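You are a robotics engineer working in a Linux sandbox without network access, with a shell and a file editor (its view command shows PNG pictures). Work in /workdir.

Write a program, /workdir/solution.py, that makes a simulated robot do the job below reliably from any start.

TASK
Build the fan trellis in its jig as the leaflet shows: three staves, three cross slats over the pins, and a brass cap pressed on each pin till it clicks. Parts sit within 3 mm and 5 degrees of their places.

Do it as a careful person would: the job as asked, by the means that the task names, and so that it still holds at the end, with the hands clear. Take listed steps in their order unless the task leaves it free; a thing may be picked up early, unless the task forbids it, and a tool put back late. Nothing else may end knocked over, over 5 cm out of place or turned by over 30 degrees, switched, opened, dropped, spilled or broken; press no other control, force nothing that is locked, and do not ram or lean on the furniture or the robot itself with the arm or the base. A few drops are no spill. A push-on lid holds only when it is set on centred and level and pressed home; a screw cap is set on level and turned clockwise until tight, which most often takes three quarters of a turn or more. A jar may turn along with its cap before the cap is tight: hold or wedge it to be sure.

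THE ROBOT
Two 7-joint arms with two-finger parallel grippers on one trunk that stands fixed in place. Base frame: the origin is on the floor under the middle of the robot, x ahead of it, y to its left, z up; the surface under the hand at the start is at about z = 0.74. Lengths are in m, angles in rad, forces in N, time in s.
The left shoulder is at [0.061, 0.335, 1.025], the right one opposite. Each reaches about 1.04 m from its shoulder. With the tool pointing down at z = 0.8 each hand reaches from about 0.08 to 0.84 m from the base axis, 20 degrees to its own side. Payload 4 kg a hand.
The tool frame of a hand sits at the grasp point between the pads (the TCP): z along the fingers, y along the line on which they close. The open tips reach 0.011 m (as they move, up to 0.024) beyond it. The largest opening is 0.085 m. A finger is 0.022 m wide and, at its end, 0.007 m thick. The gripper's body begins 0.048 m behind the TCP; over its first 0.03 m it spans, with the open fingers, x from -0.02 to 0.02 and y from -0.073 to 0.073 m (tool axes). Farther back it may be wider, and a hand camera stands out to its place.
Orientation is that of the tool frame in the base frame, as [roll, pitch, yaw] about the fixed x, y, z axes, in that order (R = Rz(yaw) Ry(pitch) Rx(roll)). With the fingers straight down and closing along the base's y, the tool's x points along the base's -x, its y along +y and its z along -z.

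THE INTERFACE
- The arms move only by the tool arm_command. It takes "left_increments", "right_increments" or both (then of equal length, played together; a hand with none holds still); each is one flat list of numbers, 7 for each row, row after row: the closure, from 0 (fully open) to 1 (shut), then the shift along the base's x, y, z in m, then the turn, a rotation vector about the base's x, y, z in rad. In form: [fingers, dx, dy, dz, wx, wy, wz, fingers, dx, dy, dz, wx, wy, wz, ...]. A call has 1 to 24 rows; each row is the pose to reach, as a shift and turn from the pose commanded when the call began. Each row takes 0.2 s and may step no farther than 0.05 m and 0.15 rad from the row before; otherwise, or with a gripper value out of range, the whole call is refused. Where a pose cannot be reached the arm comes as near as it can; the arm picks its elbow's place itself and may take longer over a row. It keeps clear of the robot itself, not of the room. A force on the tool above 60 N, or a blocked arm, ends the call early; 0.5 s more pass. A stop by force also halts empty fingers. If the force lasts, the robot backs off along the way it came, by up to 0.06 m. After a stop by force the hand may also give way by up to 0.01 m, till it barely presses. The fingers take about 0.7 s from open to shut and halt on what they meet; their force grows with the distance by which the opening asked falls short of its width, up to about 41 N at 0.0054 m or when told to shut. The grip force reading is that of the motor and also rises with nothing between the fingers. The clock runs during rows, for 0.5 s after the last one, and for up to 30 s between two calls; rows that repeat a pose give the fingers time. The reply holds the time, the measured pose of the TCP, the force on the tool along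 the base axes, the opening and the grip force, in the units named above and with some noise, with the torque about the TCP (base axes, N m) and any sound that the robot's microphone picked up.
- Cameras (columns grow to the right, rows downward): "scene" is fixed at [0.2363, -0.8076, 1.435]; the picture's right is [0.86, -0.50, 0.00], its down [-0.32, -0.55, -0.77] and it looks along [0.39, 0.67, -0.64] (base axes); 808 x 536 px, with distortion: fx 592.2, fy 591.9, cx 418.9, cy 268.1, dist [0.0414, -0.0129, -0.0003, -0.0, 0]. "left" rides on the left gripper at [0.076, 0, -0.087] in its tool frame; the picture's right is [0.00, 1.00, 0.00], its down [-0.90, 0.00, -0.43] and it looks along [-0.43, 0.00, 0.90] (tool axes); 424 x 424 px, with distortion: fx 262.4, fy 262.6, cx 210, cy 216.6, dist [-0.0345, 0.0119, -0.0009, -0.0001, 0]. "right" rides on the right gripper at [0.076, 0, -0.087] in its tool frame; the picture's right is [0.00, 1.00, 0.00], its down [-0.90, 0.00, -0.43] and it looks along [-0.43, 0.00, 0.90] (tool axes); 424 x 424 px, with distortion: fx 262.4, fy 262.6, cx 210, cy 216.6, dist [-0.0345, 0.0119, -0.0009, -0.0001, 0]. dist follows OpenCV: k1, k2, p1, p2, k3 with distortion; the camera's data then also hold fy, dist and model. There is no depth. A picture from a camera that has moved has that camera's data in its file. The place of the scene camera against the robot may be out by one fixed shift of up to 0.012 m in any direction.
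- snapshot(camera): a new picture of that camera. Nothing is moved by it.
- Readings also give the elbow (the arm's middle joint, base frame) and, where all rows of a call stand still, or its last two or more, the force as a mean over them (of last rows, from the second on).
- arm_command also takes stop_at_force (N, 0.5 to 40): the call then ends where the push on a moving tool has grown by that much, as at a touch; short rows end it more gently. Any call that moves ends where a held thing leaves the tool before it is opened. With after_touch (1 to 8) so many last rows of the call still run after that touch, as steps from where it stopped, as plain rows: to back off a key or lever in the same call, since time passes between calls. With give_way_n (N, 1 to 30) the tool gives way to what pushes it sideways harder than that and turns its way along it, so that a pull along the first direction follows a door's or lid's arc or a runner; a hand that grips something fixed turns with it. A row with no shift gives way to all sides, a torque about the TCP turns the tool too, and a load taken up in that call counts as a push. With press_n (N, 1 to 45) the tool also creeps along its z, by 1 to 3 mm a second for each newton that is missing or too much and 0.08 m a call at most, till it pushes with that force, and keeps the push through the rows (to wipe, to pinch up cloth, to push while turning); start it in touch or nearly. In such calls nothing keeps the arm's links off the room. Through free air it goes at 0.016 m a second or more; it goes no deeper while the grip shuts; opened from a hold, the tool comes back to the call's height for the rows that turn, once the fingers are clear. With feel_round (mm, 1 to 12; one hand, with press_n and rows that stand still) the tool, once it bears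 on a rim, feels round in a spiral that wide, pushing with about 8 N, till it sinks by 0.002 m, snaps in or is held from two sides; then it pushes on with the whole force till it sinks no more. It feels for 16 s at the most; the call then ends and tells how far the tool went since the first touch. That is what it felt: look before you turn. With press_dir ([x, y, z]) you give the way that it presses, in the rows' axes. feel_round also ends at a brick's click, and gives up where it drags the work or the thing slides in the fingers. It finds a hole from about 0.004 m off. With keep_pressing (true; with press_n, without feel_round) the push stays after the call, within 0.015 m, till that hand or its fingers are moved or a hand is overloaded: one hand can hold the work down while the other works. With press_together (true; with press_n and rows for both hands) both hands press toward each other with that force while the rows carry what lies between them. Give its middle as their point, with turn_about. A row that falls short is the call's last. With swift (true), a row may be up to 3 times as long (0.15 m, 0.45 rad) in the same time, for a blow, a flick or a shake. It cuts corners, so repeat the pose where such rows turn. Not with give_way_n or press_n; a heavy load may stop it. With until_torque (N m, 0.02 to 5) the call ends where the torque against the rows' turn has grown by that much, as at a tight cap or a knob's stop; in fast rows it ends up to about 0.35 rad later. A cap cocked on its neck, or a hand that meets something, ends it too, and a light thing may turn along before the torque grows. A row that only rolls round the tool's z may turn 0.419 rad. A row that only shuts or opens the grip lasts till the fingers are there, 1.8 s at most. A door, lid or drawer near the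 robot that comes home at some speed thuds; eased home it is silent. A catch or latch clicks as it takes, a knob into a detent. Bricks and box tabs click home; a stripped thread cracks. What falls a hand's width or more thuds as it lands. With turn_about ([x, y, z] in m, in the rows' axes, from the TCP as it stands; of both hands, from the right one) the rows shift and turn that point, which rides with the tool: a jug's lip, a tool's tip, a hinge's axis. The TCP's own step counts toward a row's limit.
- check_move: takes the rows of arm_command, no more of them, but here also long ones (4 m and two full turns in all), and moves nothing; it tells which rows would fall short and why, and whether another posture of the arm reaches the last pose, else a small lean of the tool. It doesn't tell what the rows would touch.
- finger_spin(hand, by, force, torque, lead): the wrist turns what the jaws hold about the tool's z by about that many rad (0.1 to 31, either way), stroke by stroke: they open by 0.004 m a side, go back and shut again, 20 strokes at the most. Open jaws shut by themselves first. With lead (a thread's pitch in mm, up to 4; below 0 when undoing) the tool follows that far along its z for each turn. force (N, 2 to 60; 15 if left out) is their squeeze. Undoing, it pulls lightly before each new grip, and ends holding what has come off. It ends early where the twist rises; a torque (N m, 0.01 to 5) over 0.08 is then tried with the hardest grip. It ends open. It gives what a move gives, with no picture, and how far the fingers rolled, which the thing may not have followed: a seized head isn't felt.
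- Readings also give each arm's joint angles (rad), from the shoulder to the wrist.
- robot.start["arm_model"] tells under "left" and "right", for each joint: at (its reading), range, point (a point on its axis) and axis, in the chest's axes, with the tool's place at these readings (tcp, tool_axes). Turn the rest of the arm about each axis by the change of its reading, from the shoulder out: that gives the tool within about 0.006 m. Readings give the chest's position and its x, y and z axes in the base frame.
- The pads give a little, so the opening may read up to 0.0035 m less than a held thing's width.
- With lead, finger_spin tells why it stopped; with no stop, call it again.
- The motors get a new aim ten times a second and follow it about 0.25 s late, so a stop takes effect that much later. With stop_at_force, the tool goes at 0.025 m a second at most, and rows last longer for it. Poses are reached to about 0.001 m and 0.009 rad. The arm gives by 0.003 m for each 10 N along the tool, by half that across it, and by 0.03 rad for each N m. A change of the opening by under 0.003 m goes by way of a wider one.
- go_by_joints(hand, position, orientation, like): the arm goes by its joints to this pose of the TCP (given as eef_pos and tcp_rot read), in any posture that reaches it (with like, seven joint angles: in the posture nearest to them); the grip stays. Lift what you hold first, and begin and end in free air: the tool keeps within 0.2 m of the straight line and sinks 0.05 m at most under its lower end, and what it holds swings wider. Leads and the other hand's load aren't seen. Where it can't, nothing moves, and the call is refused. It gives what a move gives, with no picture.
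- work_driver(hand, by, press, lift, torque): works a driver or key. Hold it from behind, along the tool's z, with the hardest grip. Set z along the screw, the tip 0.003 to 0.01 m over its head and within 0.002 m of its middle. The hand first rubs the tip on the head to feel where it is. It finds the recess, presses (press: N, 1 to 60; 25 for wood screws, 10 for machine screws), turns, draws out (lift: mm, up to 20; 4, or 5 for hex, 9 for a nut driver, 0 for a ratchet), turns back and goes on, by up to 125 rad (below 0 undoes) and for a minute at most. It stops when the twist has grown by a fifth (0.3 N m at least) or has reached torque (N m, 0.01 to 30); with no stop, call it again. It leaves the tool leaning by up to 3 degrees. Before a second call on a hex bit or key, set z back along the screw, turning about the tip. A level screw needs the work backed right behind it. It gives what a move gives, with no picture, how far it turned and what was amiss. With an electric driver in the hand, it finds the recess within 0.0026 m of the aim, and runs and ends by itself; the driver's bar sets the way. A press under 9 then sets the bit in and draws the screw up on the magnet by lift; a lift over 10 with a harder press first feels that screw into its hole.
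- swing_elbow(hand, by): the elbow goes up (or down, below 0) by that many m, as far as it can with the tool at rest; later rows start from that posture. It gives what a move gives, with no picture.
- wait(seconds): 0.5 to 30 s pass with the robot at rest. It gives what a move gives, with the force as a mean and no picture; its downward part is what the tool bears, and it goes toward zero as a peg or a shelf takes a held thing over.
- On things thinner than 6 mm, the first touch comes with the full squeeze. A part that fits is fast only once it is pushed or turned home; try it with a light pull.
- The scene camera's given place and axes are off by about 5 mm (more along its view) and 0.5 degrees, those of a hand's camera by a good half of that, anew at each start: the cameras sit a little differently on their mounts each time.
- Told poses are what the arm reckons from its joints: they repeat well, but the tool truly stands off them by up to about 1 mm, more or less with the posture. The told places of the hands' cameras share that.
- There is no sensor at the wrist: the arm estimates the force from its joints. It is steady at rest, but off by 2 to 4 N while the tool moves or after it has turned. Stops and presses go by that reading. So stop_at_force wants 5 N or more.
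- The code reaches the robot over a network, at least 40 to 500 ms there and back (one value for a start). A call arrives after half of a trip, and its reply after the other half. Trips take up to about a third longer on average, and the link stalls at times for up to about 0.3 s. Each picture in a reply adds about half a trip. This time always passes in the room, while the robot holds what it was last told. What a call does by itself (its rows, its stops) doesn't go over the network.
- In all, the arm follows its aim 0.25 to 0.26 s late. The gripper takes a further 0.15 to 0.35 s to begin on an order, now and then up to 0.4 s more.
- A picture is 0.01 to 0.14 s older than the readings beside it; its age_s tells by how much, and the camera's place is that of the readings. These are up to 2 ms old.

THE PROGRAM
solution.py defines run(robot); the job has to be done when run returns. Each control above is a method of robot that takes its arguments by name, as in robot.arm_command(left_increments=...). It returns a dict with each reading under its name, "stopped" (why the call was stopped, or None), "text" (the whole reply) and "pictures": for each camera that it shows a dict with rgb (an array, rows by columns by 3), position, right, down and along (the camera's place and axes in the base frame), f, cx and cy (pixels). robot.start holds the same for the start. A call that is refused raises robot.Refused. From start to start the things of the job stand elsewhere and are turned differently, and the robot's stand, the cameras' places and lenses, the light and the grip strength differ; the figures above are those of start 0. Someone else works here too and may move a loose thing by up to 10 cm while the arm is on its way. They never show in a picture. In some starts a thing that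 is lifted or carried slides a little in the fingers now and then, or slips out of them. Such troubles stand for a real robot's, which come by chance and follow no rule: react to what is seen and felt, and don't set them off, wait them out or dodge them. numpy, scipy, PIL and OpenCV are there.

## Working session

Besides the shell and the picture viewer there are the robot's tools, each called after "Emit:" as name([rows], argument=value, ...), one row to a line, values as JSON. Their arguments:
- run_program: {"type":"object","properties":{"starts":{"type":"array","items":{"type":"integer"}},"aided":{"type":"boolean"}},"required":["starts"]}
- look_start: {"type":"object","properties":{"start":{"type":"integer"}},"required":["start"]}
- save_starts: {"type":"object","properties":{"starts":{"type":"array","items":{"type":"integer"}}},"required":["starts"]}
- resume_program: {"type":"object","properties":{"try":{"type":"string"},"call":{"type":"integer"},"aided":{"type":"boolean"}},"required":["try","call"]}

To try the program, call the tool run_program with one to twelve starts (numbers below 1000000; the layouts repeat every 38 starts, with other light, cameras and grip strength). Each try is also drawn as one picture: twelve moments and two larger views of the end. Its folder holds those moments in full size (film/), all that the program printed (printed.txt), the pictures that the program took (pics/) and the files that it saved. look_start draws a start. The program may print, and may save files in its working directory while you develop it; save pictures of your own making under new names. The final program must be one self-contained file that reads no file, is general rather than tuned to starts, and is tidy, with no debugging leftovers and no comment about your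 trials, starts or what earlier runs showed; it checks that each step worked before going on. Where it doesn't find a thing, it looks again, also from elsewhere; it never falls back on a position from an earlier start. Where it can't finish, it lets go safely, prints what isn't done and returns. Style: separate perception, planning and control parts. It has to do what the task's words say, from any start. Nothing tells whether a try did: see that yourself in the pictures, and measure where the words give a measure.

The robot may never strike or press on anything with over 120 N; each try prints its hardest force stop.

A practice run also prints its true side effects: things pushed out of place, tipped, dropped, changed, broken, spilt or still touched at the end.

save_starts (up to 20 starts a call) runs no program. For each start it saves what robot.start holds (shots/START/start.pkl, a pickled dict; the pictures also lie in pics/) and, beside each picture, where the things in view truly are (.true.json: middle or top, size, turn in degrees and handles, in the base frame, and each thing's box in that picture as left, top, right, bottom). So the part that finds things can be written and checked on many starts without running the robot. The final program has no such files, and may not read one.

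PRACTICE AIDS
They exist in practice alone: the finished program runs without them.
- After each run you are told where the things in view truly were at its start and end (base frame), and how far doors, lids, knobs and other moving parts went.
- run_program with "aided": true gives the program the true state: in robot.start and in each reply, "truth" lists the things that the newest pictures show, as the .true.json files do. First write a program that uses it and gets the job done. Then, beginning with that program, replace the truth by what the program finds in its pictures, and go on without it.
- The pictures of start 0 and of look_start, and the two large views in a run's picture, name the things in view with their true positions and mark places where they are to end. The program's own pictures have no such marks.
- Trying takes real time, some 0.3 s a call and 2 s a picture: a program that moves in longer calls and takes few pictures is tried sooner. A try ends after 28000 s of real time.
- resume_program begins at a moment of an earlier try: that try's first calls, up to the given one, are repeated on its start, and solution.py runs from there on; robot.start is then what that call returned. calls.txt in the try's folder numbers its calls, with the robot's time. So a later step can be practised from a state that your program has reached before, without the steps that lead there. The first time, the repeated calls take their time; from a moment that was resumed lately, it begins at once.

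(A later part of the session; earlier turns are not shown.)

```bash
cd /workdir; cat src/10_head.py src/20_geometry.py
```

```text
"""Builds the fan trellis in its jig: notched stave, pinned staves, cross slats, brass caps.

GEOMETRY    poses, and the shapes of the kit's parts and of the gripper
PERCEPTION  finds the parts in the hand cameras' pictures and fits their poses to the edges seen
PLANNING    arm kinematics, viewpoints, grasps and free spots
CONTROL     moves, guarded contacts, and the checked steps of the job

Lengths are in metres and angles in radians; shapes alone are written in millimetres.
"""
import itertools
from collections import Counter
from contextlib import suppress
from dataclasses import dataclass, replace
from functools import lru_cache

import cv2
import numpy as np
from scipy.spatial import ConvexHull, cKDTree
from scipy.spatial.transform import Rotation

# ==================================================================================================
# GEOMETRY
# ==================================================================================================

MM = 1e-3
DEG = np.pi / 180
UP = np.array([0.0, 0.0, 1.0])


def rot(x=0.0, y=0.0, z=0.0):
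    return cv2.Rodrigues(np.array([x, y, z], float))[0]


def rotvec(matrix):
    return Rotation.from_matrix(matrix).as_rotvec()


def frame(axes=np.eye(3), origin=(0.0, 0.0, 0.0)):
    pose = np.eye(4)
    pose[:3, :3], pose[:3, 3] = axes, origin
    return pose


def frame_of(axes, origin):
    """The pose with these three axes, which may be rounded."""
    return frame(Rotation.from_matrix(np.array(axes, float).T).as_matrix(), origin)


def shift(x=0.0, y=0.0, z=0.0):
    return frame(origin=(x, y, z))


def turn(x=0.0, y=0.0, z=0.0):
    return frame(rot(x, y, z))


def inverse(pose):
    return frame(pose[:3, :3].T, -pose[:3, :3].T @ pose[:3, 3])


def carry(pose, points):
    return np.asarray(points) @ pose[:3, :3].T + pose[:3, 3]


def offset(start, end):
    """Shift and rotation vector that lead from one pose to another, in the first one's axes."""
    step = inverse(start) @ end
    return np.r_[step[:3, 3], rotvec(step[:3, :3])]


def nudged(pose, step):
    return pose @ frame(rot(*step[3:]), step[:3])


def heading_of(pose):
    return np.arctan2(pose[1, 0], pose[0, 0])


def norm(vectors):
    return np.sqrt(np.sum(np.square(vectors), axis=-1))


def unit(vectors):
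    return vectors / np.maximum(norm(vectors), 1e-12)[..., None]


def swing(start, end):
    """Rotation vector of the shortest turn from one direction to another."""
    axis = np.cross(start, end)
    return unit(axis) * np.arctan2(norm(axis), start @ end)


def levelled(pose):
    """The pose rolled about its own x until its y is level."""
    across = unit(np.cross(UP, pose[:3, 0]))
    return frame_of([pose[:3, 0], across, np.cross(pose[:3, 0], across)], pose[:3, 3])


def box(xs, ys, zs):
    return np.array(list(itertools.product(xs, ys, zs)), float) * MM


def steps(reach, step):
    return np.arange(-reach, reach + step / 2, step)


def prism(outline, zs):
    return np.array([(x, y, z) for z in zs for x, y in outline], float) * MM


def lathe(profile, x=0.0, sides=20):
    """Points of a round thing about an upright axis, from (radius, height) pairs."""
    angles = (np.arange(sides) + 0.5) * 2 * np.pi / sides
    return np.array([(x + r * np.cos(a), r * np.sin(a), z) for r, z in profile for a in angles]) * MM


def closed(line):
    return np.vstack([line, line[:1]])


def rectangle(x, y, z):
    return closed(prism([(x, y), (-x, y), (-x, -y), (x, -y)], (z,)))


class Solid:
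    """A convex piece of a shape. One that is not `edged` hides things but is not looked for."""

    def __init__(self, points, material, edged=True):
        self.hull = ConvexHull(points)
        self.points, self.material, self.edged = points, material, edged
        self.planes = np.unique(self.hull.equations.round(6), axis=0)
        self.middle = (points.min(0) + points.max(0)) / 2
        self.radius = norm(points - self.middle).max()

    def creases(self):
        """Each edge's two ends and the normals of the two faces that meet there."""
        normals = self.hull.equations[:, :3]
        for face, neighbours in enumerate(self.hull.neighbors):
            for corner, other in enumerate(neighbours):
                if other > face and normals[face] @ normals[other] < 0.9999:
                    ends = self.points[np.delete(self.hull.simplices[face], corner)]
                    yield ends[0], ends[1], normals[face], normals[other]

    def distance(self, points):
        """How far points lie outside the solid at least; negative inside."""
        return (points @ self.planes[:, :3].T + self.planes[:, 3]).max(-1)

    def entry(self, eye, rays):
        """How far each unit ray from the eye goes before it enters; infinite if it misses."""
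        reach = np.full(len(rays), np.inf)
        centre = self.middle - eye
        near = np.flatnonzero(centre @ centre - (rays @ centre) ** 2 < self.radius ** 2)
        if len(near):
            slope = self.planes[:, :3] @ rays[near].T + 1e-15
            cross = -(self.planes[:, :3] @ eye + self.planes[:, 3])[:, None] / slope
            enter = np.where(slope < 0, cross, 0).max(0)
            leave = np.where(slope > 0, cross, np.inf).min(0)
            reach[near] = np.where(enter < leave, enter, np.inf)
        return reach


class Shape:
    """Convex solids and flat rims (of holes, of a plate), with sample points along all edges."""

    def __init__(self, name, solids, rims=(), spacing=2 * MM):
        self.name, self.solids = name, solids
        edges = [(a, b, m, n, m + n, solid.material, index)
                 for index, solid in enumerate(solids) if solid.edged
                 for a, b, m, n in solid.creases()]
        edges += [(a, b, UP, -UP, np.cross(b - a, UP), material, -1)
                  for line, material in rims for a, b in zip(line, line[1:])]
        rows = []
        for a, b, m, n, outward, material, index in edges:
            length = norm(b - a)
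            count = int(np.ceil(length / (spacing if length < 30 * MM else 2 * spacing)))
            points = a + np.outer((np.arange(count) + 0.5) / count, b - a)
            shared = np.r_[(b - a) / count, m, n, outward, material, index]
            rows.append(np.c_[points, np.tile(shared, (count, 1))])
        table = np.vstack(rows)
        self.samples, self.spans, self.faces_a, self.faces_b, self.outward = np.split(table[:, :15], 5, 1)
        self.materials, self.owners = table[:, 15].astype(int), table[:, 16].astype(int)
        self.corners = np.vstack([solid.points for solid in solids])


class Body:
    """A shape at a pose: in the base frame, on another body, or in the tool frame of a hand."""

    def __init__(self, shape, local, parent=None, hand=None):
        self.shape, self.local, self.parent, self.hand = shape, local, parent, hand

    @property
    def pose(self):
        return self.parent.pose @ self.local if self.parent else self.local

    @property
    def place(self):
        return self.pose[:3, 3]


DARK, WHITE, GREEN, REDWOOD, PINE, BRASS, HOLLOW, CREASE = range(8)

TABLE_Z = 0.74
BOARD_Z = TABLE_Z + 9 * MM
JIG_Z = BOARD_Z + 12 * MM
FAN_ANGLE = 14 * DEG
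PIN_XS = (-40, 40, 120)


def stave_slot(side):
    """Where the middle of a stave's bar lies in the jig; the jig's origin is on its top face."""
    return shift(-0.148, side * 0.02, 6 * MM) @ turn(z=side * FAN_ANGLE) @ shift(0.15)


def pin_place(side, row):
    return carry(stave_slot(side), (PIN_XS[row] * MM, 0, 0))[:2]


def make_jig():
    def block(length, inner):
        return np.vstack([box((-length / 2, length / 2), (inner, inner + 5.4), (-0.6, 3.7)),
                          box((-length / 2, length / 2), (inner + 2.3, inner + 5.4), (6.6,))])

    blocks = [(shift(x * MM) @ turn(z=angle), block(13, 7.6)) for x in (-91.3, 81.3) for angle in (0, np.pi)]
    blocks += [(turn(z=np.pi / 2), block(11.2, 151.4)), (turn(z=-np.pi / 2), block(13, 151.4))]
    solids = [Solid(box((-170, 170), (-115, 115), (-12, 0)), WHITE, edged=False)]
    solids += [Solid(carry(stave_slot(side) @ shift(z=-6 * MM) @ pose, points), DARK)
               for side in (-1, 0, 1) for pose, points in blocks]
    return Shape("jig", solids, [(rectangle(169.8, 114.7, -1.5), WHITE)])


def stave_outline(end):
    return [(-150, -2), (-128, -7), (end, -7), (end, 7), (-128, 7), (-150, 2)]


def make_pin(x):
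    return Solid(lathe([(2.6, 6), (2.6, 21.6), (1.4, 24)], x, 12), BRASS)


def make_pinned_stave():
    bar = Solid(prism(stave_outline(150), (-6, 6)), REDWOOD)
    return Shape("pinned stave", [bar] + [make_pin(x) for x in PIN_XS])


def make_notched_stave():
    cuts = [(x + 150) * np.cos(FAN_ANGLE) - 150 + side * 9.7 for x in PIN_XS for side in (-1, 1)] + [150]
    pieces = [prism(stave_outline(150), (-6, 6)), prism(stave_outline(cuts[0]), (5, 11))]
    pieces += [box(ends, (-7, 7), (5, 11)) for ends in zip(cuts[1::2], cuts[2::2])]
    rims = [(prism([(x, 6), (x, -6)], (11,)), CREASE) for x in cuts[:-1]]
    return Shape("notched stave", [Solid(piece, REDWOOD) for piece in pieces], rims)


def make_slat(row):
    hole = pin_place(1, row)[1] / MM
    outline = [(sx * (hole + x), sy * y) for x, y in ((14.2, 9), (16.9, 7.9), (18, 5.2))
               for sx in (-1, 1) for sy in (-1, 1)]
    rims = [(closed(lathe([(4, z)], x, 16)), HOLLOW) for x in (-hole, hole) for z in (-4, 4)]
    name = ("short", "medium", "long")[row] + " slat"
    return Shape(name, [Solid(prism(outline, (-4, 4)), PINE)], rims)


def make_cap():
    profile = [(7.1, -7.5), (7.1, 4.5), (5, 6.2), (2.5, 7.2), (0.5, 7.5)]
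    return Shape("cap", [Solid(lathe(profile), BRASS)], [(closed(lathe([(4, -7.5)])), HOLLOW)], 1.5 * MM)


def make_board():
    rails = [Solid(box((x - 5, x + 5), (-365, -205), (0, 8)), PINE) for x in (0, 85.3)]
    plate = Solid(box((-160, 160), (-420, 420), (-9, 0)), None, edged=False)
    return Shape("board", [plate] + rails, [(rectangle(159.5, 419.3, 0), GREEN)])


def make_backdrop():
    """The room behind the board that is left to the leaning leaflet and to what stands beside it."""
    slope = np.vstack([box((166, 500), (-700, 700), (-9,)), box((368, 500), (-700, 700), (275,))])
    corners = [box((200, 500), (side * 430, side * 700), (-9, 200)) for side in (-1, 1)]
    return Shape("backdrop", [Solid(points, WHITE) for points in [slope] + corners], spacing=0.1)


JIG, BOARD, BACKDROP, CAP = make_jig(), make_board(), make_backdrop(), make_cap()
PINNED, NOTCHED = make_pinned_stave(), make_notched_stave()
STAVES = (NOTCHED, PINNED)
PIN = Shape("pin", [make_pin(0)], spacing=1 * MM)
SLATS = tuple(make_slat(row) for row in range(3))


@dataclass(frozen=True)
class Slot:
    """A place in the trellis: side -1, 0 or 1 of the fan, row 0, 1 or 2 from the staves' tips."""
    shape: Shape
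    side: int = 0
    row: int = 0

    @property
    def local(self):
        if self.shape in STAVES:
            return stave_slot(self.side)
        if self.shape is CAP:
            return shift(*pin_place(self.side, self.row), 27.5 * MM)
        return shift(pin_place(1, self.row)[0], 0, 16 * MM) @ turn(z=np.pi / 2)

    def __str__(self):
        where = f" of the {SLATS[self.row].name}" if self.shape is CAP else ""
        return ("", "left ", "right ")[self.side] + self.shape.name + where


LEAFLET = ([Slot(NOTCHED)],
           [Slot(PINNED, side) for side in (1, -1)],
           [Slot(SLATS[row], 0, row) for row in range(3)],
           [Slot(CAP, side, row) for side in (1, -1) for row in range(3)])

FULL_GAP = 0.085
CAMERA_MOUNT = frame(rot(y=-25.5 * DEG) @ rot(z=np.pi / 2), (0.0763, 0.0, -0.0872))


def tip_reach(gap):
    """How far the finger tips stand beyond the TCP; the fingers swing on links as they open."""
    return 0.024 - 0.0572 + np.sqrt(0.0572 ** 2 - (gap / 2 - 0.0055) ** 2)


@lru_cache(maxsize=None)
def make_gripper(gap):
    """The gripper in its tool frame: two pads with true edges, then roomy hulls for the rest."""
    y, tip = gap / 2 / MM, tip_reach(gap) / MM
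    rounding = [(11, 37.5), (11, 5.5), (10.3, 2.7), (8.2, 0.6), (5.5, -0.1)]
    pad = np.vstack([box((-x, x), (y + 0.1, y + 6.4), (tip - z,)) for x, z in rounding])
    back = np.vstack([box((-7.5, 7.5), (y + 4, y + 12), (tip - 7,)),
                      box((-7.5, 7.5), (y + 4, y + 13), (tip - 40,))])
    knuckle = np.vstack([box((-12, 12), (y + 1, y + 15), (tip - 37,)),
                         box((-18, 18), (y, y + 15), (tip - 60,)),
                         box((-18, 18), (6, 21), (-82,))])
    link = np.vstack([box((-12, 12), (y + 10, y + 30), (tip - 44,)),
                      box((-12, 12), (y + 10, y + 46), (tip - 75, tip - 90))])
    sides = [[points * (1, sign, 1) for sign in (-1, 1)] for points in (pad, back, knuckle, link)]
    solids = [Solid(points, DARK) for points in sides[0]]
    solids += [Solid(points, DARK, edged=False) for pair in sides[1:] for points in pair]
    palm = np.vstack([box((-15, 15), (-24, 24), (-52,)), box((-38, 38), (-30, 30), (-80,))])
    return Shape("gripper", solids + [Solid(palm, DARK, edged=False)])
```

```bash
cd /workdir; cat src/50_plan.py
```

```text
# ==================================================================================================
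# PLANNING
# ==================================================================================================

PARKING_Y = 0.57


def pointing_down(heading, lean=0.0):
    """Tool axes with the camera towards `heading` and the fingers leaning that way by `lean`."""
    return rot(z=heading) @ rot(x=np.pi) @ rot(y=lean)


class Chain:
    """One arm's seven joints."""

    EASY = np.array([0, 0.7, 0, 1.3, 0, 1.1, 0])
    SWIVEL, WRIST_BEND = 2, 5

    def __init__(self, model, chest):
        self.at, self.limits = np.array(model["at"]), np.array(model["range"])
        # The wrist is kept bent one way, so that it never flips over.
        self.limits[self.WRIST_BEND, 0] = 0.15
        axes, points = unit(np.array(model["axis"])) @ chest[:3, :3].T, carry(chest, model["point"])
        self.lines = np.stack([np.c_[axes, np.zeros(7)], np.c_[points, np.ones(7)]], -1)
        self.twists = np.zeros((7, 4, 4))
        self.twists[:, :3, :3], self.twists[:, :3, 3] = np.cross(np.eye(3), axes[:, None]), np.cross(points, axes)
        self.tool = chest @ frame_of(model["tool_axes"], model["tcp"])
        self.shoulder, self.side = points[1], np.sign(points[1, 1])
        self.hub = np.array([0.5, 0.25 * self.side, TABLE_Z + 0.19])
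        self.upper_arm, self.forearm, self.hand_length = norm(np.diff([*points[1::2], self.tool[:3, 3]], axis=0))

    def forward(self, joints):
        """The tool's pose and its Jacobian."""
        angles = (joints - self.at)[:, None, None]
        turns = np.eye(4) + np.sin(angles) * self.twists + (1 - np.cos(angles)) * (self.twists @ self.twists)
        links = np.array(list(itertools.accumulate(turns, np.matmul)))
        tool = links[-1] @ self.tool
        axes, points = (links @ self.lines)[:, :3].transpose(2, 0, 1)
        return tool, np.vstack([np.cross(axes, tool[:3, 3] - points).T, axes.T])

    def track(self, pose, joints, fixed=()):
        """The joints nearest to the given ones that reach a pose, or None."""
        for _ in range(30):
            tool, jacobian = self.forward(joints)
            error = np.r_[pose[:3, 3] - tool[:3, 3], rotvec(pose[:3, :3] @ tool[:3, :3].T)]
            if np.abs(error).max() < 5e-4:
                return joints
            jacobian[:, list(fixed)] = 0
            step = jacobian.T @ np.linalg.solve(jacobian @ jacobian.T + 1e-4 * np.eye(6), error)
            joints = joints + step * min(1, 0.5 / np.abs(step).max())
        return None

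    def allows(self, joints, margin):
        return joints is not None and np.all((joints > self.limits[:, 0] + margin) & (joints < self.limits[:, 1] - margin))

    def posture(self, pose):
        """The joints that reach a pose with the elbow up, or None."""
        joints = self.track(pose, self.EASY, [self.SWIVEL])
        if joints is not None:
            joints = (joints + np.pi) % (2 * np.pi) - np.pi
        return joints if self.allows(joints, 0.13) else None

    def azimuth(self, place):
        return np.arctan2(place[..., 1] - self.shoulder[1], place[..., 0] - self.shoulder[0])

    def strain(self, poses):
        """A quick cost of tool poses, for a stretched arm and a straight or wound-up wrist."""
        wrist = poses[..., :3, 3] - self.hand_length * poses[..., :3, 2]
        reach, azimuth = norm(wrist - self.shoulder), self.azimuth(wrist)
        spare = self.upper_arm + self.forearm - reach
        cosine = (self.forearm ** 2 + reach ** 2 - self.upper_arm ** 2) / (2 * self.forearm * reach)
        pitch = np.arcsin((wrist[..., 2] - self.shoulder[2]) / reach) - np.arccos(np.clip(cosine, -1, 1))
        outward = poses[..., 0, 2] * np.cos(azimuth) + poses[..., 1, 2] * np.sin(azimuth)
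        bend = np.sin(pitch) * outward - np.cos(pitch) * poses[..., 2, 2]
        winding = np.arccos(np.cos(np.arctan2(poses[..., 0, 1], -poses[..., 1, 1]) - azimuth)) / np.pi
        cost = (np.square(np.maximum(1.2 - spare / 0.09, 0)) + np.square(np.maximum(2 - bend / 0.25, 0))
                + 0.7 * winding ** 2 + 3 * winding ** 16)
        own_side = np.minimum(wrist[..., 1] * self.side, poses[..., 1, 3] * self.side) > 0.21 - PARKING_Y
        return np.where((spare > 0.014) & (spare < 0.46) & (bend > 0.24) & own_side, cost, np.inf)


@lru_cache(maxsize=None)
def hand_points(gap):
    """Points all over the gripper, its camera and the wrist, in the tool frame."""
    solids = make_gripper(gap).solids + [Solid(lathe([(50, -82), (55, -350)], sides=8), DARK),
                                         Solid(box((30, 100), (-48, 48), (-190, -72)), DARK)]
    points = []
    for solid in solids:
        spacing = 2.5 * MM if solid.points[:, 2].max() > 0 else 15 * MM
        points += [np.linspace(a, b, int(norm(b - a) / spacing) + 2) for a, b, _, _ in solid.creases()]
    return np.unique(np.vstack(points).round(5), axis=0)


class Room:
    """The solids that a hand and its load have to keep clear of."""

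    ENOUGH = 12 * MM
    NEAREST_X = 0.19
    # Heights are known better than places, so room above a level face counts several times.
    ABOVE = 4

    def __init__(self, bench, but=None):
        bodies = bench.bodies(but) + ([Body(BACKDROP, bench.board.pose)] if bench.board else [])
        self.planes, spans = [], []
        for body in bodies:
            for solid in body.shape.solids:
                planes, corners = solid.planes @ inverse(body.pose), carry(body.pose, solid.points)
                self.planes.append(planes * np.where(planes[:, 2:3] > 0.98, self.ABOVE, 1))
                spans.append((corners.min(0) - self.ENOUGH, corners.max(0) + self.ENOUGH))
        self.lows, self.highs = np.reshape(spans, (-1, 2, 3)).transpose(1, 0, 2)
        tops = [carry(b.pose, b.shape.corners)[:, 2].max() for b in bodies if b.shape is not BACKDROP]
        self.travel_z = max(tops + [JIG_Z + 30 * MM]) + 18 * MM

    def clearance(self, points):
        least = min(self.ENOUGH, self.ABOVE * (points[:, 2].min() - TABLE_Z), points[:, 0].min() - self.NEAREST_X)
        for index in np.flatnonzero(np.all((self.highs > points.min(0)) & (self.lows < points.max(0)), 1)):
            near, planes = points[np.all((points > self.lows[index]) & (points < self.highs[index]), 1)], self.planes[index]
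            if len(near):
                least = min(least, (near @ planes[:, :3].T + planes[:, 3]).max(1).min())
        return least


def glide(start, end, step, long_way=False):
    """Poses a row apart from start to end; the turn is about the upright as far as it can be."""
    change = end[:3, :3] @ start[:3, :3].T
    twist = np.arctan2(change[1, 0] - change[0, 1], change[0, 0] + change[1, 1])
    tilt = rotvec(rot(z=-twist) @ change)
    twist -= np.copysign(2 * np.pi, twist) * long_way
    way = end[:3, 3] - start[:3, 3]
    count = int(max(norm(way) / step, np.hypot(twist, norm(tilt)) / 0.135)) + 1
    return [frame(rot(z=twist * t) @ rot(*tilt * t) @ start[:3, :3], start[:3, 3] + way * t)
            for t in np.arange(1, count + 1) / count]


def at_hub(chain, pose, straight=False):
    """The pose moved to where the arm can turn its hand freely, with the wrist wound as before."""
    if straight:
        pose = frame(rot(*swing(pose[:3, 2], -UP)) @ pose[:3, :3], pose[:3, 3])
    hand = chain.hand_length / 2 * pose[:3, 2]
    swivel = rot(z=chain.azimuth(chain.hub) - chain.azimuth(pose[:3, 3] - hand))
    return frame(swivel @ pose[:3, :3], chain.hub + swivel @ hand * (1, 1, 0))


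def plan_route(chain, joints, start, goal, points, room, pace):
    """Poses that lead up, across and down to a goal within the joints' ranges, or None."""
    def lack(pose):
        return max(0, room.travel_z - carry(pose, points)[:, 2].min())

    def across(first, last, hub, long_way):
        if not hub:
            return glide(first, last, pace, long_way)
        inward, outward = (at_hub(chain, pose, hub == "straight") for pose in (first, last))
        return glide(first, inward, pace) + glide(inward, outward, pace, long_way) + glide(outward, last, pace)

    def passable(poses):
        now = joints
        margin = min(0.05, 0.5 * np.abs(joints[:, None] - chain.limits).min())
        for pose in poses:
            before, now = now, chain.track(pose, now)
            if not chain.allows(now, margin) or np.abs(now - before).max() > 0.6:
                return False
        return chain.allows(now, 0.09) and abs(now[chain.SWIVEL]) < 1.3

    for hub, long_way in itertools.product((None, "leaning", "straight"), (False, True)):
        first, last = (shift(z=lack(pose)) @ pose for pose in (start, goal))
        extra = shift(z=max(lack(pose) for pose in across(first, last, hub, long_way)))
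        first, last = extra @ first, extra @ last
        cruise = across(first, last, hub, long_way)
        rise = glide(start, first, 0.02) + [first] if first[2, 3] > start[2, 3] + 1 * MM else [first]
        poses = rise + cruise + [last] + glide(last, goal, 0.02)
        if all(room.clearance(carry(pose, points)) > 0 for pose in cruise) and passable(poses):
            return poses
    return None


def viewing(target, distance, heading, lean, above_middle=0.15):
    """The tool pose from which the camera shows a target a little above its picture's middle."""
    axes = pointing_down(heading, lean)
    return frame(axes, target - axes @ carry(CAMERA_MOUNT, distance * unit(np.array([0, -above_middle, 1]))))


def plan_overviews(chain, places, room):
    """For each place on the table a pose that looks down on it from high up, if there is one."""
    poses = []
    for x, y in places:
        target = np.array([x, y, TABLE_Z])
        options = (viewing(target, distance, chain.azimuth(target) * share, lean, 0.3)
                   for lean in (0.35, 0.55, 0.15) for share in (0.3, 1) for distance in (0.35, 0.3))
        poses += itertools.islice((pose for pose in options if np.isfinite(chain.strain(pose))
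                                   and chain.posture(pose) is not None
                                   and room.clearance(carry(pose, hand_points(FULL_GAP))) > 0), 1)
    return poses


def plan_view(chain, start, target, distance, slant, earlier, room):
    """A handy pose that shows a target from another side than the earlier views did, or None."""
    options = [viewing(target, distance * farther, heading, lean) for farther in (1, 1.3)
               for heading in np.arange(0, 360, 20) * DEG for lean in (-0.15, 0.1, 0.35, 0.65, 0.9)]
    poses = np.array(options)
    eyes = (poses @ CAMERA_MOUNT)[:, :3, 3]
    sights = unit(eyes - target)
    turning = np.arccos(np.clip((np.einsum("nij,ij->n", poses[:, :3, :3], start[:3, :3]) - 1) / 2, -1, 1))
    costs = (chain.strain(poses) + 0.5 * turning + 4 * (np.arccos(sights[:, 2]) - slant) ** 2
             + 4 * norm(eyes - target) / distance)
    for view in earlier:
        apart = np.arccos(np.clip(sights @ unit(view.eye[:3, 3] - target), -1, 1))
        costs += 8 * np.maximum(0.6 - apart, 0)
    for index in np.argsort(costs)[:np.isfinite(costs).sum()]:
        points = carry(poses[index], hand_points(FULL_GAP))
        if points[:, 2].min() > room.travel_z and room.clearance(points) > 0 and chain.posture(poses[index]) is not None:
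            return poses[index]
    return None


def plan_aiming(chain, hover, shape, room):
    """Two poses near a hovering one, from which the camera sees past the load to its slot."""
    across = hover[:3, 1]
    ahead = np.cross(UP, across)
    poses = []
    for back, aside, higher in ((0.06, 0.05, 0.015), (0, 0.022, 0.003)) if shape is CAP else ((0, 0.04, 0.025), (0, 0, 0.012)):
        options = [shift(*scale * (side * aside * across - back * ahead) + higher * UP) @ hover
                   for scale in (1, 0.7, 0.4) for side in (1, -1)]
        options.sort(key=lambda pose: chain.strain(pose) - 50 * norm(pose[:3, 3] - hover[:3, 3]))
        poses.append(next((pose for pose in options if chain.posture(pose) is not None
                           and room.clearance(carry(pose, hand_points(0.02))) > 0), options[-1]))
    return poses


def turned(pose, count):
    """The pose at even turns about its own z."""
    return np.array([pose @ turn(z=2 * np.pi * k / count) for k in range(count)])


class Lie:
    """How a part lies: frames to grip it in (z up, y across the jaws) and its pose in them.

    `tip` turns such a frame so that the part lies a side nearer to upright.
    """

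    def __init__(self, part):
        pose, self.needs_both_hands = part.pose, False
        if part.shape is CAP:
            angle = np.arccos(np.clip(pose[2, 2], -1, 1))
            on_end = abs(pose[2, 2]) > np.cos(18 * DEG)
            angle = np.pi * round(angle / np.pi) if on_end else angle
            self.frames = turned(shift(*part.place) @ turn(z=0 if on_end else np.arctan2(pose[1, 2], pose[0, 2])),
                                 24 if on_end else 1)
            self.local, self.tip = turn(y=angle), turn(y=-min(angle, 80 * DEG))
        else:
            level = levelled(pose)
            roll = offset(level, pose)[3]
            roll = np.arctan(np.tan(roll)) if part.shape in SLATS else roll
            square = np.pi / 2 * round(roll / (np.pi / 2))
            angle = square if abs(roll - square) < 16 * DEG else roll
            self.frames = turned(level @ turn(x=(roll - angle) * (abs(roll - angle) > 6 * DEG)), 1)
            self.needs_both_hands = part.shape in STAVES and angle == square != 0
            most = 90 * DEG if self.needs_both_hands else 36 * DEG
            self.local, self.tip = turn(x=angle), turn(x=-np.clip(angle, -most, most))
        self.shape, self.upright = part.shape, angle == 0


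@dataclass
class Grasp:
    """The tool's pose in a frame of a Lie, the part's width there, and the opening to come with."""
    cost: float
    tool: np.ndarray
    width: float
    opening: float


LEANS = (0, 9, -9, 18, -18, 26, -26, 34, -34)
# By how many mm the jaws may open wider than a part, and what that costs.
PLAYS = {14: 0, 7: 1.5, 4: 5}


def holds_of(lie, height):
    """Where a part may be gripped, with costs: mm along it from its middle, and above its bottom."""
    if lie.shape is CAP:
        tips = (2.5, 5.5, 7.5, 9.3) if lie.upright else (1.2, 3.2, 4.8, 7.5)
        return {x: (x / 3) ** 2 for x in (0, 3, -3, 5.5, -5.5, 7.5, -7.5)}, {tip: (tip - tips[0]) / 2 for tip in tips}
    alongs = [side * x for x in (0, 22, 35, 58, 75, 104, 135) for side in (1, -1)
              if x < lie.shape.corners[:, 0].max() / MM - 5]
    if lie.shape is PINNED and not lie.upright:
        alongs = [x for x in alongs if np.abs(np.subtract(PIN_XS, x)).min() > 30]
    tips = {tip: tip - 1.5 for tip in (1.5, 4.5, 8) if tip < height / MM - 3}
    if lie.shape in SLATS and lie.upright:
        tips = {-4: 0, 1.5: 3, 4.5: 6}
    return {x: abs(x) / 30 for x in alongs}, tips


def flanks_of(points):
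    """Points along the two lines or faces by which the jaws would hold a convex piece."""
    flanks = (points[np.abs(points[:, 1] - y) < 0.1 * MM] for y in (points[:, 1].min(), points[:, 1].max()))
    return [np.vstack([np.linspace(a, b, 40) for a, b in itertools.combinations_with_replacement(flank, 2)])
            for flank in flanks]


def grasps_of(lie):
    """Grasps across a part, in which both pads reach well over its flanks."""
    section = np.vstack([carry(lie.local, solid.points) for solid in lie.shape.solids
                         if solid.points[:, 0].min() < 0 < solid.points[:, 0].max()])
    low, high, flanks = section.min(0), section.max(0), flanks_of(section)
    _, width, height = high - low
    pad = make_gripper(round(width, 3)).solids[0].points
    jaws = Solid(np.vstack([pad * (1, 0, 1) + (0, side, 0) for side in (-1, 1)]), DARK)
    alongs, tips = holds_of(lie, height)
    grasps = []
    for heading, lean, along, tip in itertools.product((0, np.pi), LEANS, alongs, tips):
        tool = frame(pointing_down(heading, lean * DEG), (along * MM, (low[1] + high[1]) / 2, 0))
        depth = carry(tool, pad)[:, 2].min() - low[2]
        tool = tool @ shift(z=(depth - tip * MM) / np.cos(lean * DEG))
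        bite = -max(jaws.distance(carry(inverse(tool), flank)).min() for flank in flanks)
        end_out_of_view = lie.shape in SLATS and along * np.cos(heading) < 0
        cost = ((lean / (20 if lie.upright else 30)) ** 2 + alongs[along] + tips[tip]
                + max(0, 5.5 - bite / MM) + 0.6 * end_out_of_view)
        if bite > 2.2 * MM:
            grasps += [Grasp(cost + extra, tool, width, round(width + play * MM, 3)) for play, extra in PLAYS.items()]
    return grasps


@dataclass
class Transfer:
    """An arm grips a part in the frame `start` and brings that frame to `end`."""
    cost: float
    arm: object
    lie: Lie
    grasp: Grasp
    start: np.ndarray
    end: np.ndarray


@lru_cache(maxsize=None)
def swept_points(opening, width):
    """Points of a hand that closes on a part: a few of its finger tips, and all."""
    tips = [make_gripper(gap).solids[side].points for gap in (opening, width) for side in (0, 1)]
    return np.vstack(tips), np.vstack([hand_points(opening), hand_points(width)])


def cheapest(chain, frames, costs, grasp, room, bound=np.inf):
    """The least cost under `bound` of a grasp in one of some frames, and that frame or None."""
    tools = frames @ grasp.tool
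    costs = costs + chain.strain(tools)
    best = None
    for index in np.argsort(costs)[:60]:
        if costs[index] >= bound:
            break
        for points in swept_points(grasp.opening, round(grasp.width, 3)):
            clearance = room.clearance(carry(tools[index], points))
            cost = costs[index] + 8 * max(0, 1 - clearance / (6 * MM)) ** 2
            if clearance < 0.3 * MM or cost >= bound:
                break
        else:
            if all(chain.posture(shift(z=lift) @ tools[index]) is not None for lift in (0, 0.07)):
                bound, best = cost, frames[index]
    return bound, best


def plan_transfer(arms, lie, ends, room):
    """The cheapest transfer, or None; `ends` gives the frames and costs to end in for a grasp."""
    options = [(grasp.cost + arm.chain.strain(lie.frames @ grasp.tool).min(), arm, grasp)
               for grasp in grasps_of(lie) for arm in arms]
    bound, best = np.inf, None
    for least, arm, grasp in sorted(options, key=lambda option: option[0]):
        if least >= bound:
            break
        taking, start = cheapest(arm.chain, lie.frames, grasp.cost, grasp, room, bound)
        if start is not None:
            frames, costs = ends(grasp)
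            bound, end = cheapest(arm.chain, frames, costs + taking, grasp, room, bound)
            best = best if end is None else Transfer(bound, arm, lie, grasp, start, end)
    trace("plan", bound, best and (best.arm.hand, best.grasp.cost, np.arccos(-best.grasp.tool[2, 2]) / DEG, best.grasp.opening, best.grasp.tool[:3, 3] / MM))
    return best


def seatings(seat, shape):
    """The poses that are as good as the seat itself, by the part's symmetry."""
    return turned(seat, 24 if shape is CAP else 2 if shape in SLATS else 1)


def free_spots(bench, shape, but=None):
    """Frames on the board and the table near it, places by headings, and which are flat and free."""
    cell, size, first = 4 * MM, (130, 260), bench.board.place[:2] - (0.36, 0.52)
    grid = np.dstack([*(np.indices(size) * cell + first[:, None, None]), np.zeros(size)])
    heights = resting_z(grid.reshape(-1, 3), bench.bodies(but)).reshape(size)
    heights = np.pad(heights[1:-1, 1:-1], 1, constant_values=np.inf)
    places, headings = grid[::6, ::6].reshape(-1, 3), turned(np.eye(4), 12)

    def under(heading, length, width):
        footprint = carry(heading, box(steps(length, 7), steps(width, 7), (0,)))
        cells = ((places[:, None] + footprint)[..., :2] - first) / cell
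        cells = np.clip(cells.round().astype(int), 0, np.subtract(size, 1))
        return heights[cells[..., 0], cells[..., 1]]

    frames = np.tile(headings, (len(places), 1, 1, 1))
    frames[..., :3, 3] = places[:, None]
    free = np.zeros(frames.shape[:2], bool)
    half = shape.corners[:, 0].max() / MM
    for k, heading in enumerate(headings):
        frames[:, k, 2, 3] = level = under(heading, min(half + 20, 120), 28).min(1)
        free[:, k] = (under(heading, half + 20, 28).max(1) < level + 1 * MM) & (level < JIG_Z - 9 * MM)
    return np.nan_to_num(frames, posinf=0), free


def spot_costs(places, start, shape):
    """Near spots are best, and for wood those on the board, against which it shows well."""
    return 3 * norm(places - start) + 2 * ((places[:, 2] < BOARD_Z - 2 * MM) & (shape is not CAP))


def settings_down(lie, tip, spots, costs):
    """The `ends` for setting a part down, turned by `tip`, as low as the hand lets it come."""
    bottom = carry(tip @ lie.local, lie.shape.corners)[:, 2].min()

    def ends(grasp):
        fall = max(0, bottom + 1.2 * MM - carry(tip @ grasp.tool, hand_points(grasp.opening))[:, 2].min())
        return spots @ shift(z=fall - bottom) @ tip, costs + (fall / (2 * MM) if fall < 6 * MM else np.inf)

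    return ends


def plan_regrasp(arms, bench, part, slot, shunned):
    """A transfer to a free spot that leaves a part righted, or handier for its slot; or None."""
    room, lie = Room(bench, part), Lie(part)
    spots, free = free_spots(bench, part.shape, part)
    seats, righted = seatings(bench.seat(slot), part.shape), Lie(Body(part.shape, shift(*part.place)))
    onward = np.full(free.shape, np.inf)
    for grasp in sorted(grasps_of(righted), key=lambda grasp: grasp.cost)[:200]:
        for arm in arms:
            cost, seat = cheapest(arm.chain, seats, grasp.cost, grasp, room, onward.min() + 3)
            if seat is not None:
                onward = np.minimum(onward, cost + arm.chain.strain(spots @ grasp.tool))
    if part.shape is CAP:
        onward[:] = onward.min(1, keepdims=True)
    usable = free & np.isfinite(onward) & (norm(spots[..., :2, 3] - part.place[:2]) > 0.02)
    if not usable.any():
        return None
    spots = spots[usable]
    places = spots[:, :3, 3]
    costs = spot_costs(places, part.place, part.shape) + shunned(places)
    handy = costs + 20 * np.min([norm(places - arm.chain.hub) for arm in arms], 0)
    ways = [(lie, lie.tip, costs + onward[usable])] * (not lie.needs_both_hands)
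    if not lie.upright:
        # What cannot be righted from where it lies is first fetched out, a cap by any two of its sides.
        ways += [(lie, np.eye(4), handy)] + [(righted, np.eye(4), handy)] * (part.shape is CAP)
    transfers = (plan_transfer(arms, way, settings_down(way, tip, spots, costs - costs.min()), room)
                 for way, tip, costs in ways)
    return next(filter(None, transfers), None)


def plan_touch(arms, place, room):
    """The arm, and its pose, with the tips of its shut fingers on a place from above; or None."""
    options = []
    for arm, lean in itertools.product(arms, (0, 0.3, -0.3)):
        tips = Grasp(0, frame(pointing_down(0, lean), 6 * MM * abs(lean) * UP) @ shift(z=-tip_reach(0)), 0, 0)
        cost, end = cheapest(arm.chain, turned(shift(*place), 24), 30 * abs(lean), tips, room)
        options += [] if end is None else [(cost, arm, end @ tips.tool)]
    return min(options, key=lambda option: option[0])[1:] if options else None


def plan_drag(part, towards, room):
    """A short, level way that takes a part farthest from the things round it."""
    points = carry(part.pose, part.shape.samples) * (1, 1, 0) + (part.place[2] + 1 * MM) * UP
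    tall = np.vstack([points, points + 6 * MM * UP])
    ways = [length * MM * pose[:3, 0] for length in (8, 15, 25) for pose in turned(np.eye(4), 16)]

    def worth(way):
        narrowest = min(room.clearance(tall + share * way) for share in (0.25, 0.5, 0.75))
        return room.clearance(tall + way) + 5 * min(narrowest, 0) - 0.03 * norm(part.place + way - towards)

    return max(ways, key=worth)


def meetings(lie, room):
    """Frames between the arms in which one hand can pass a long part to the other, a side further round."""
    halfway = turn(*rotvec(lie.tip[:3, :3]) / 2)
    return np.array([shift(x, 0, room.travel_z + 0.03) @ turn(z=heading) @ halfway
                     for x in (0.5, 0.58) for heading in (0, np.pi)])


def plan_handover(giver, taker, room):
    """The giver's frame, and the Lie, grasp and frame in which the taker gets the part; or None."""
    lie = Lie(Body(giver.lie.shape, giver.lie.tip @ giver.lie.local))
    grasps = sorted(grasps_of(lie), key=lambda grasp: grasp.cost)
    bound, best = np.inf, None
    for held in meetings(giver.lie, room):
        tool, taken = held @ giver.grasp.tool, held @ inverse(giver.lie.tip)
        if held[1, 2] * giver.chain.side < 0 or giver.chain.posture(tool) is None:
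            continue
        hand = cKDTree(carry(tool, hand_points(giver.grasp.opening)))
        for grasp in grasps:
            cost, start = cheapest(taker.chain, taken[None], grasp.cost + giver.chain.strain(tool), grasp, room, bound)
            if start is not None and hand.query(carry(taken @ grasp.tool, hand_points(grasp.opening)))[0].min() > 20 * MM:
                bound, best = cost, (held, lie, grasp, taken)
    trace("handover", bound, best and (best[2].tool[:3, 3] / MM, np.arccos(-best[2].tool[2, 2]) / DEG))
    return best
```

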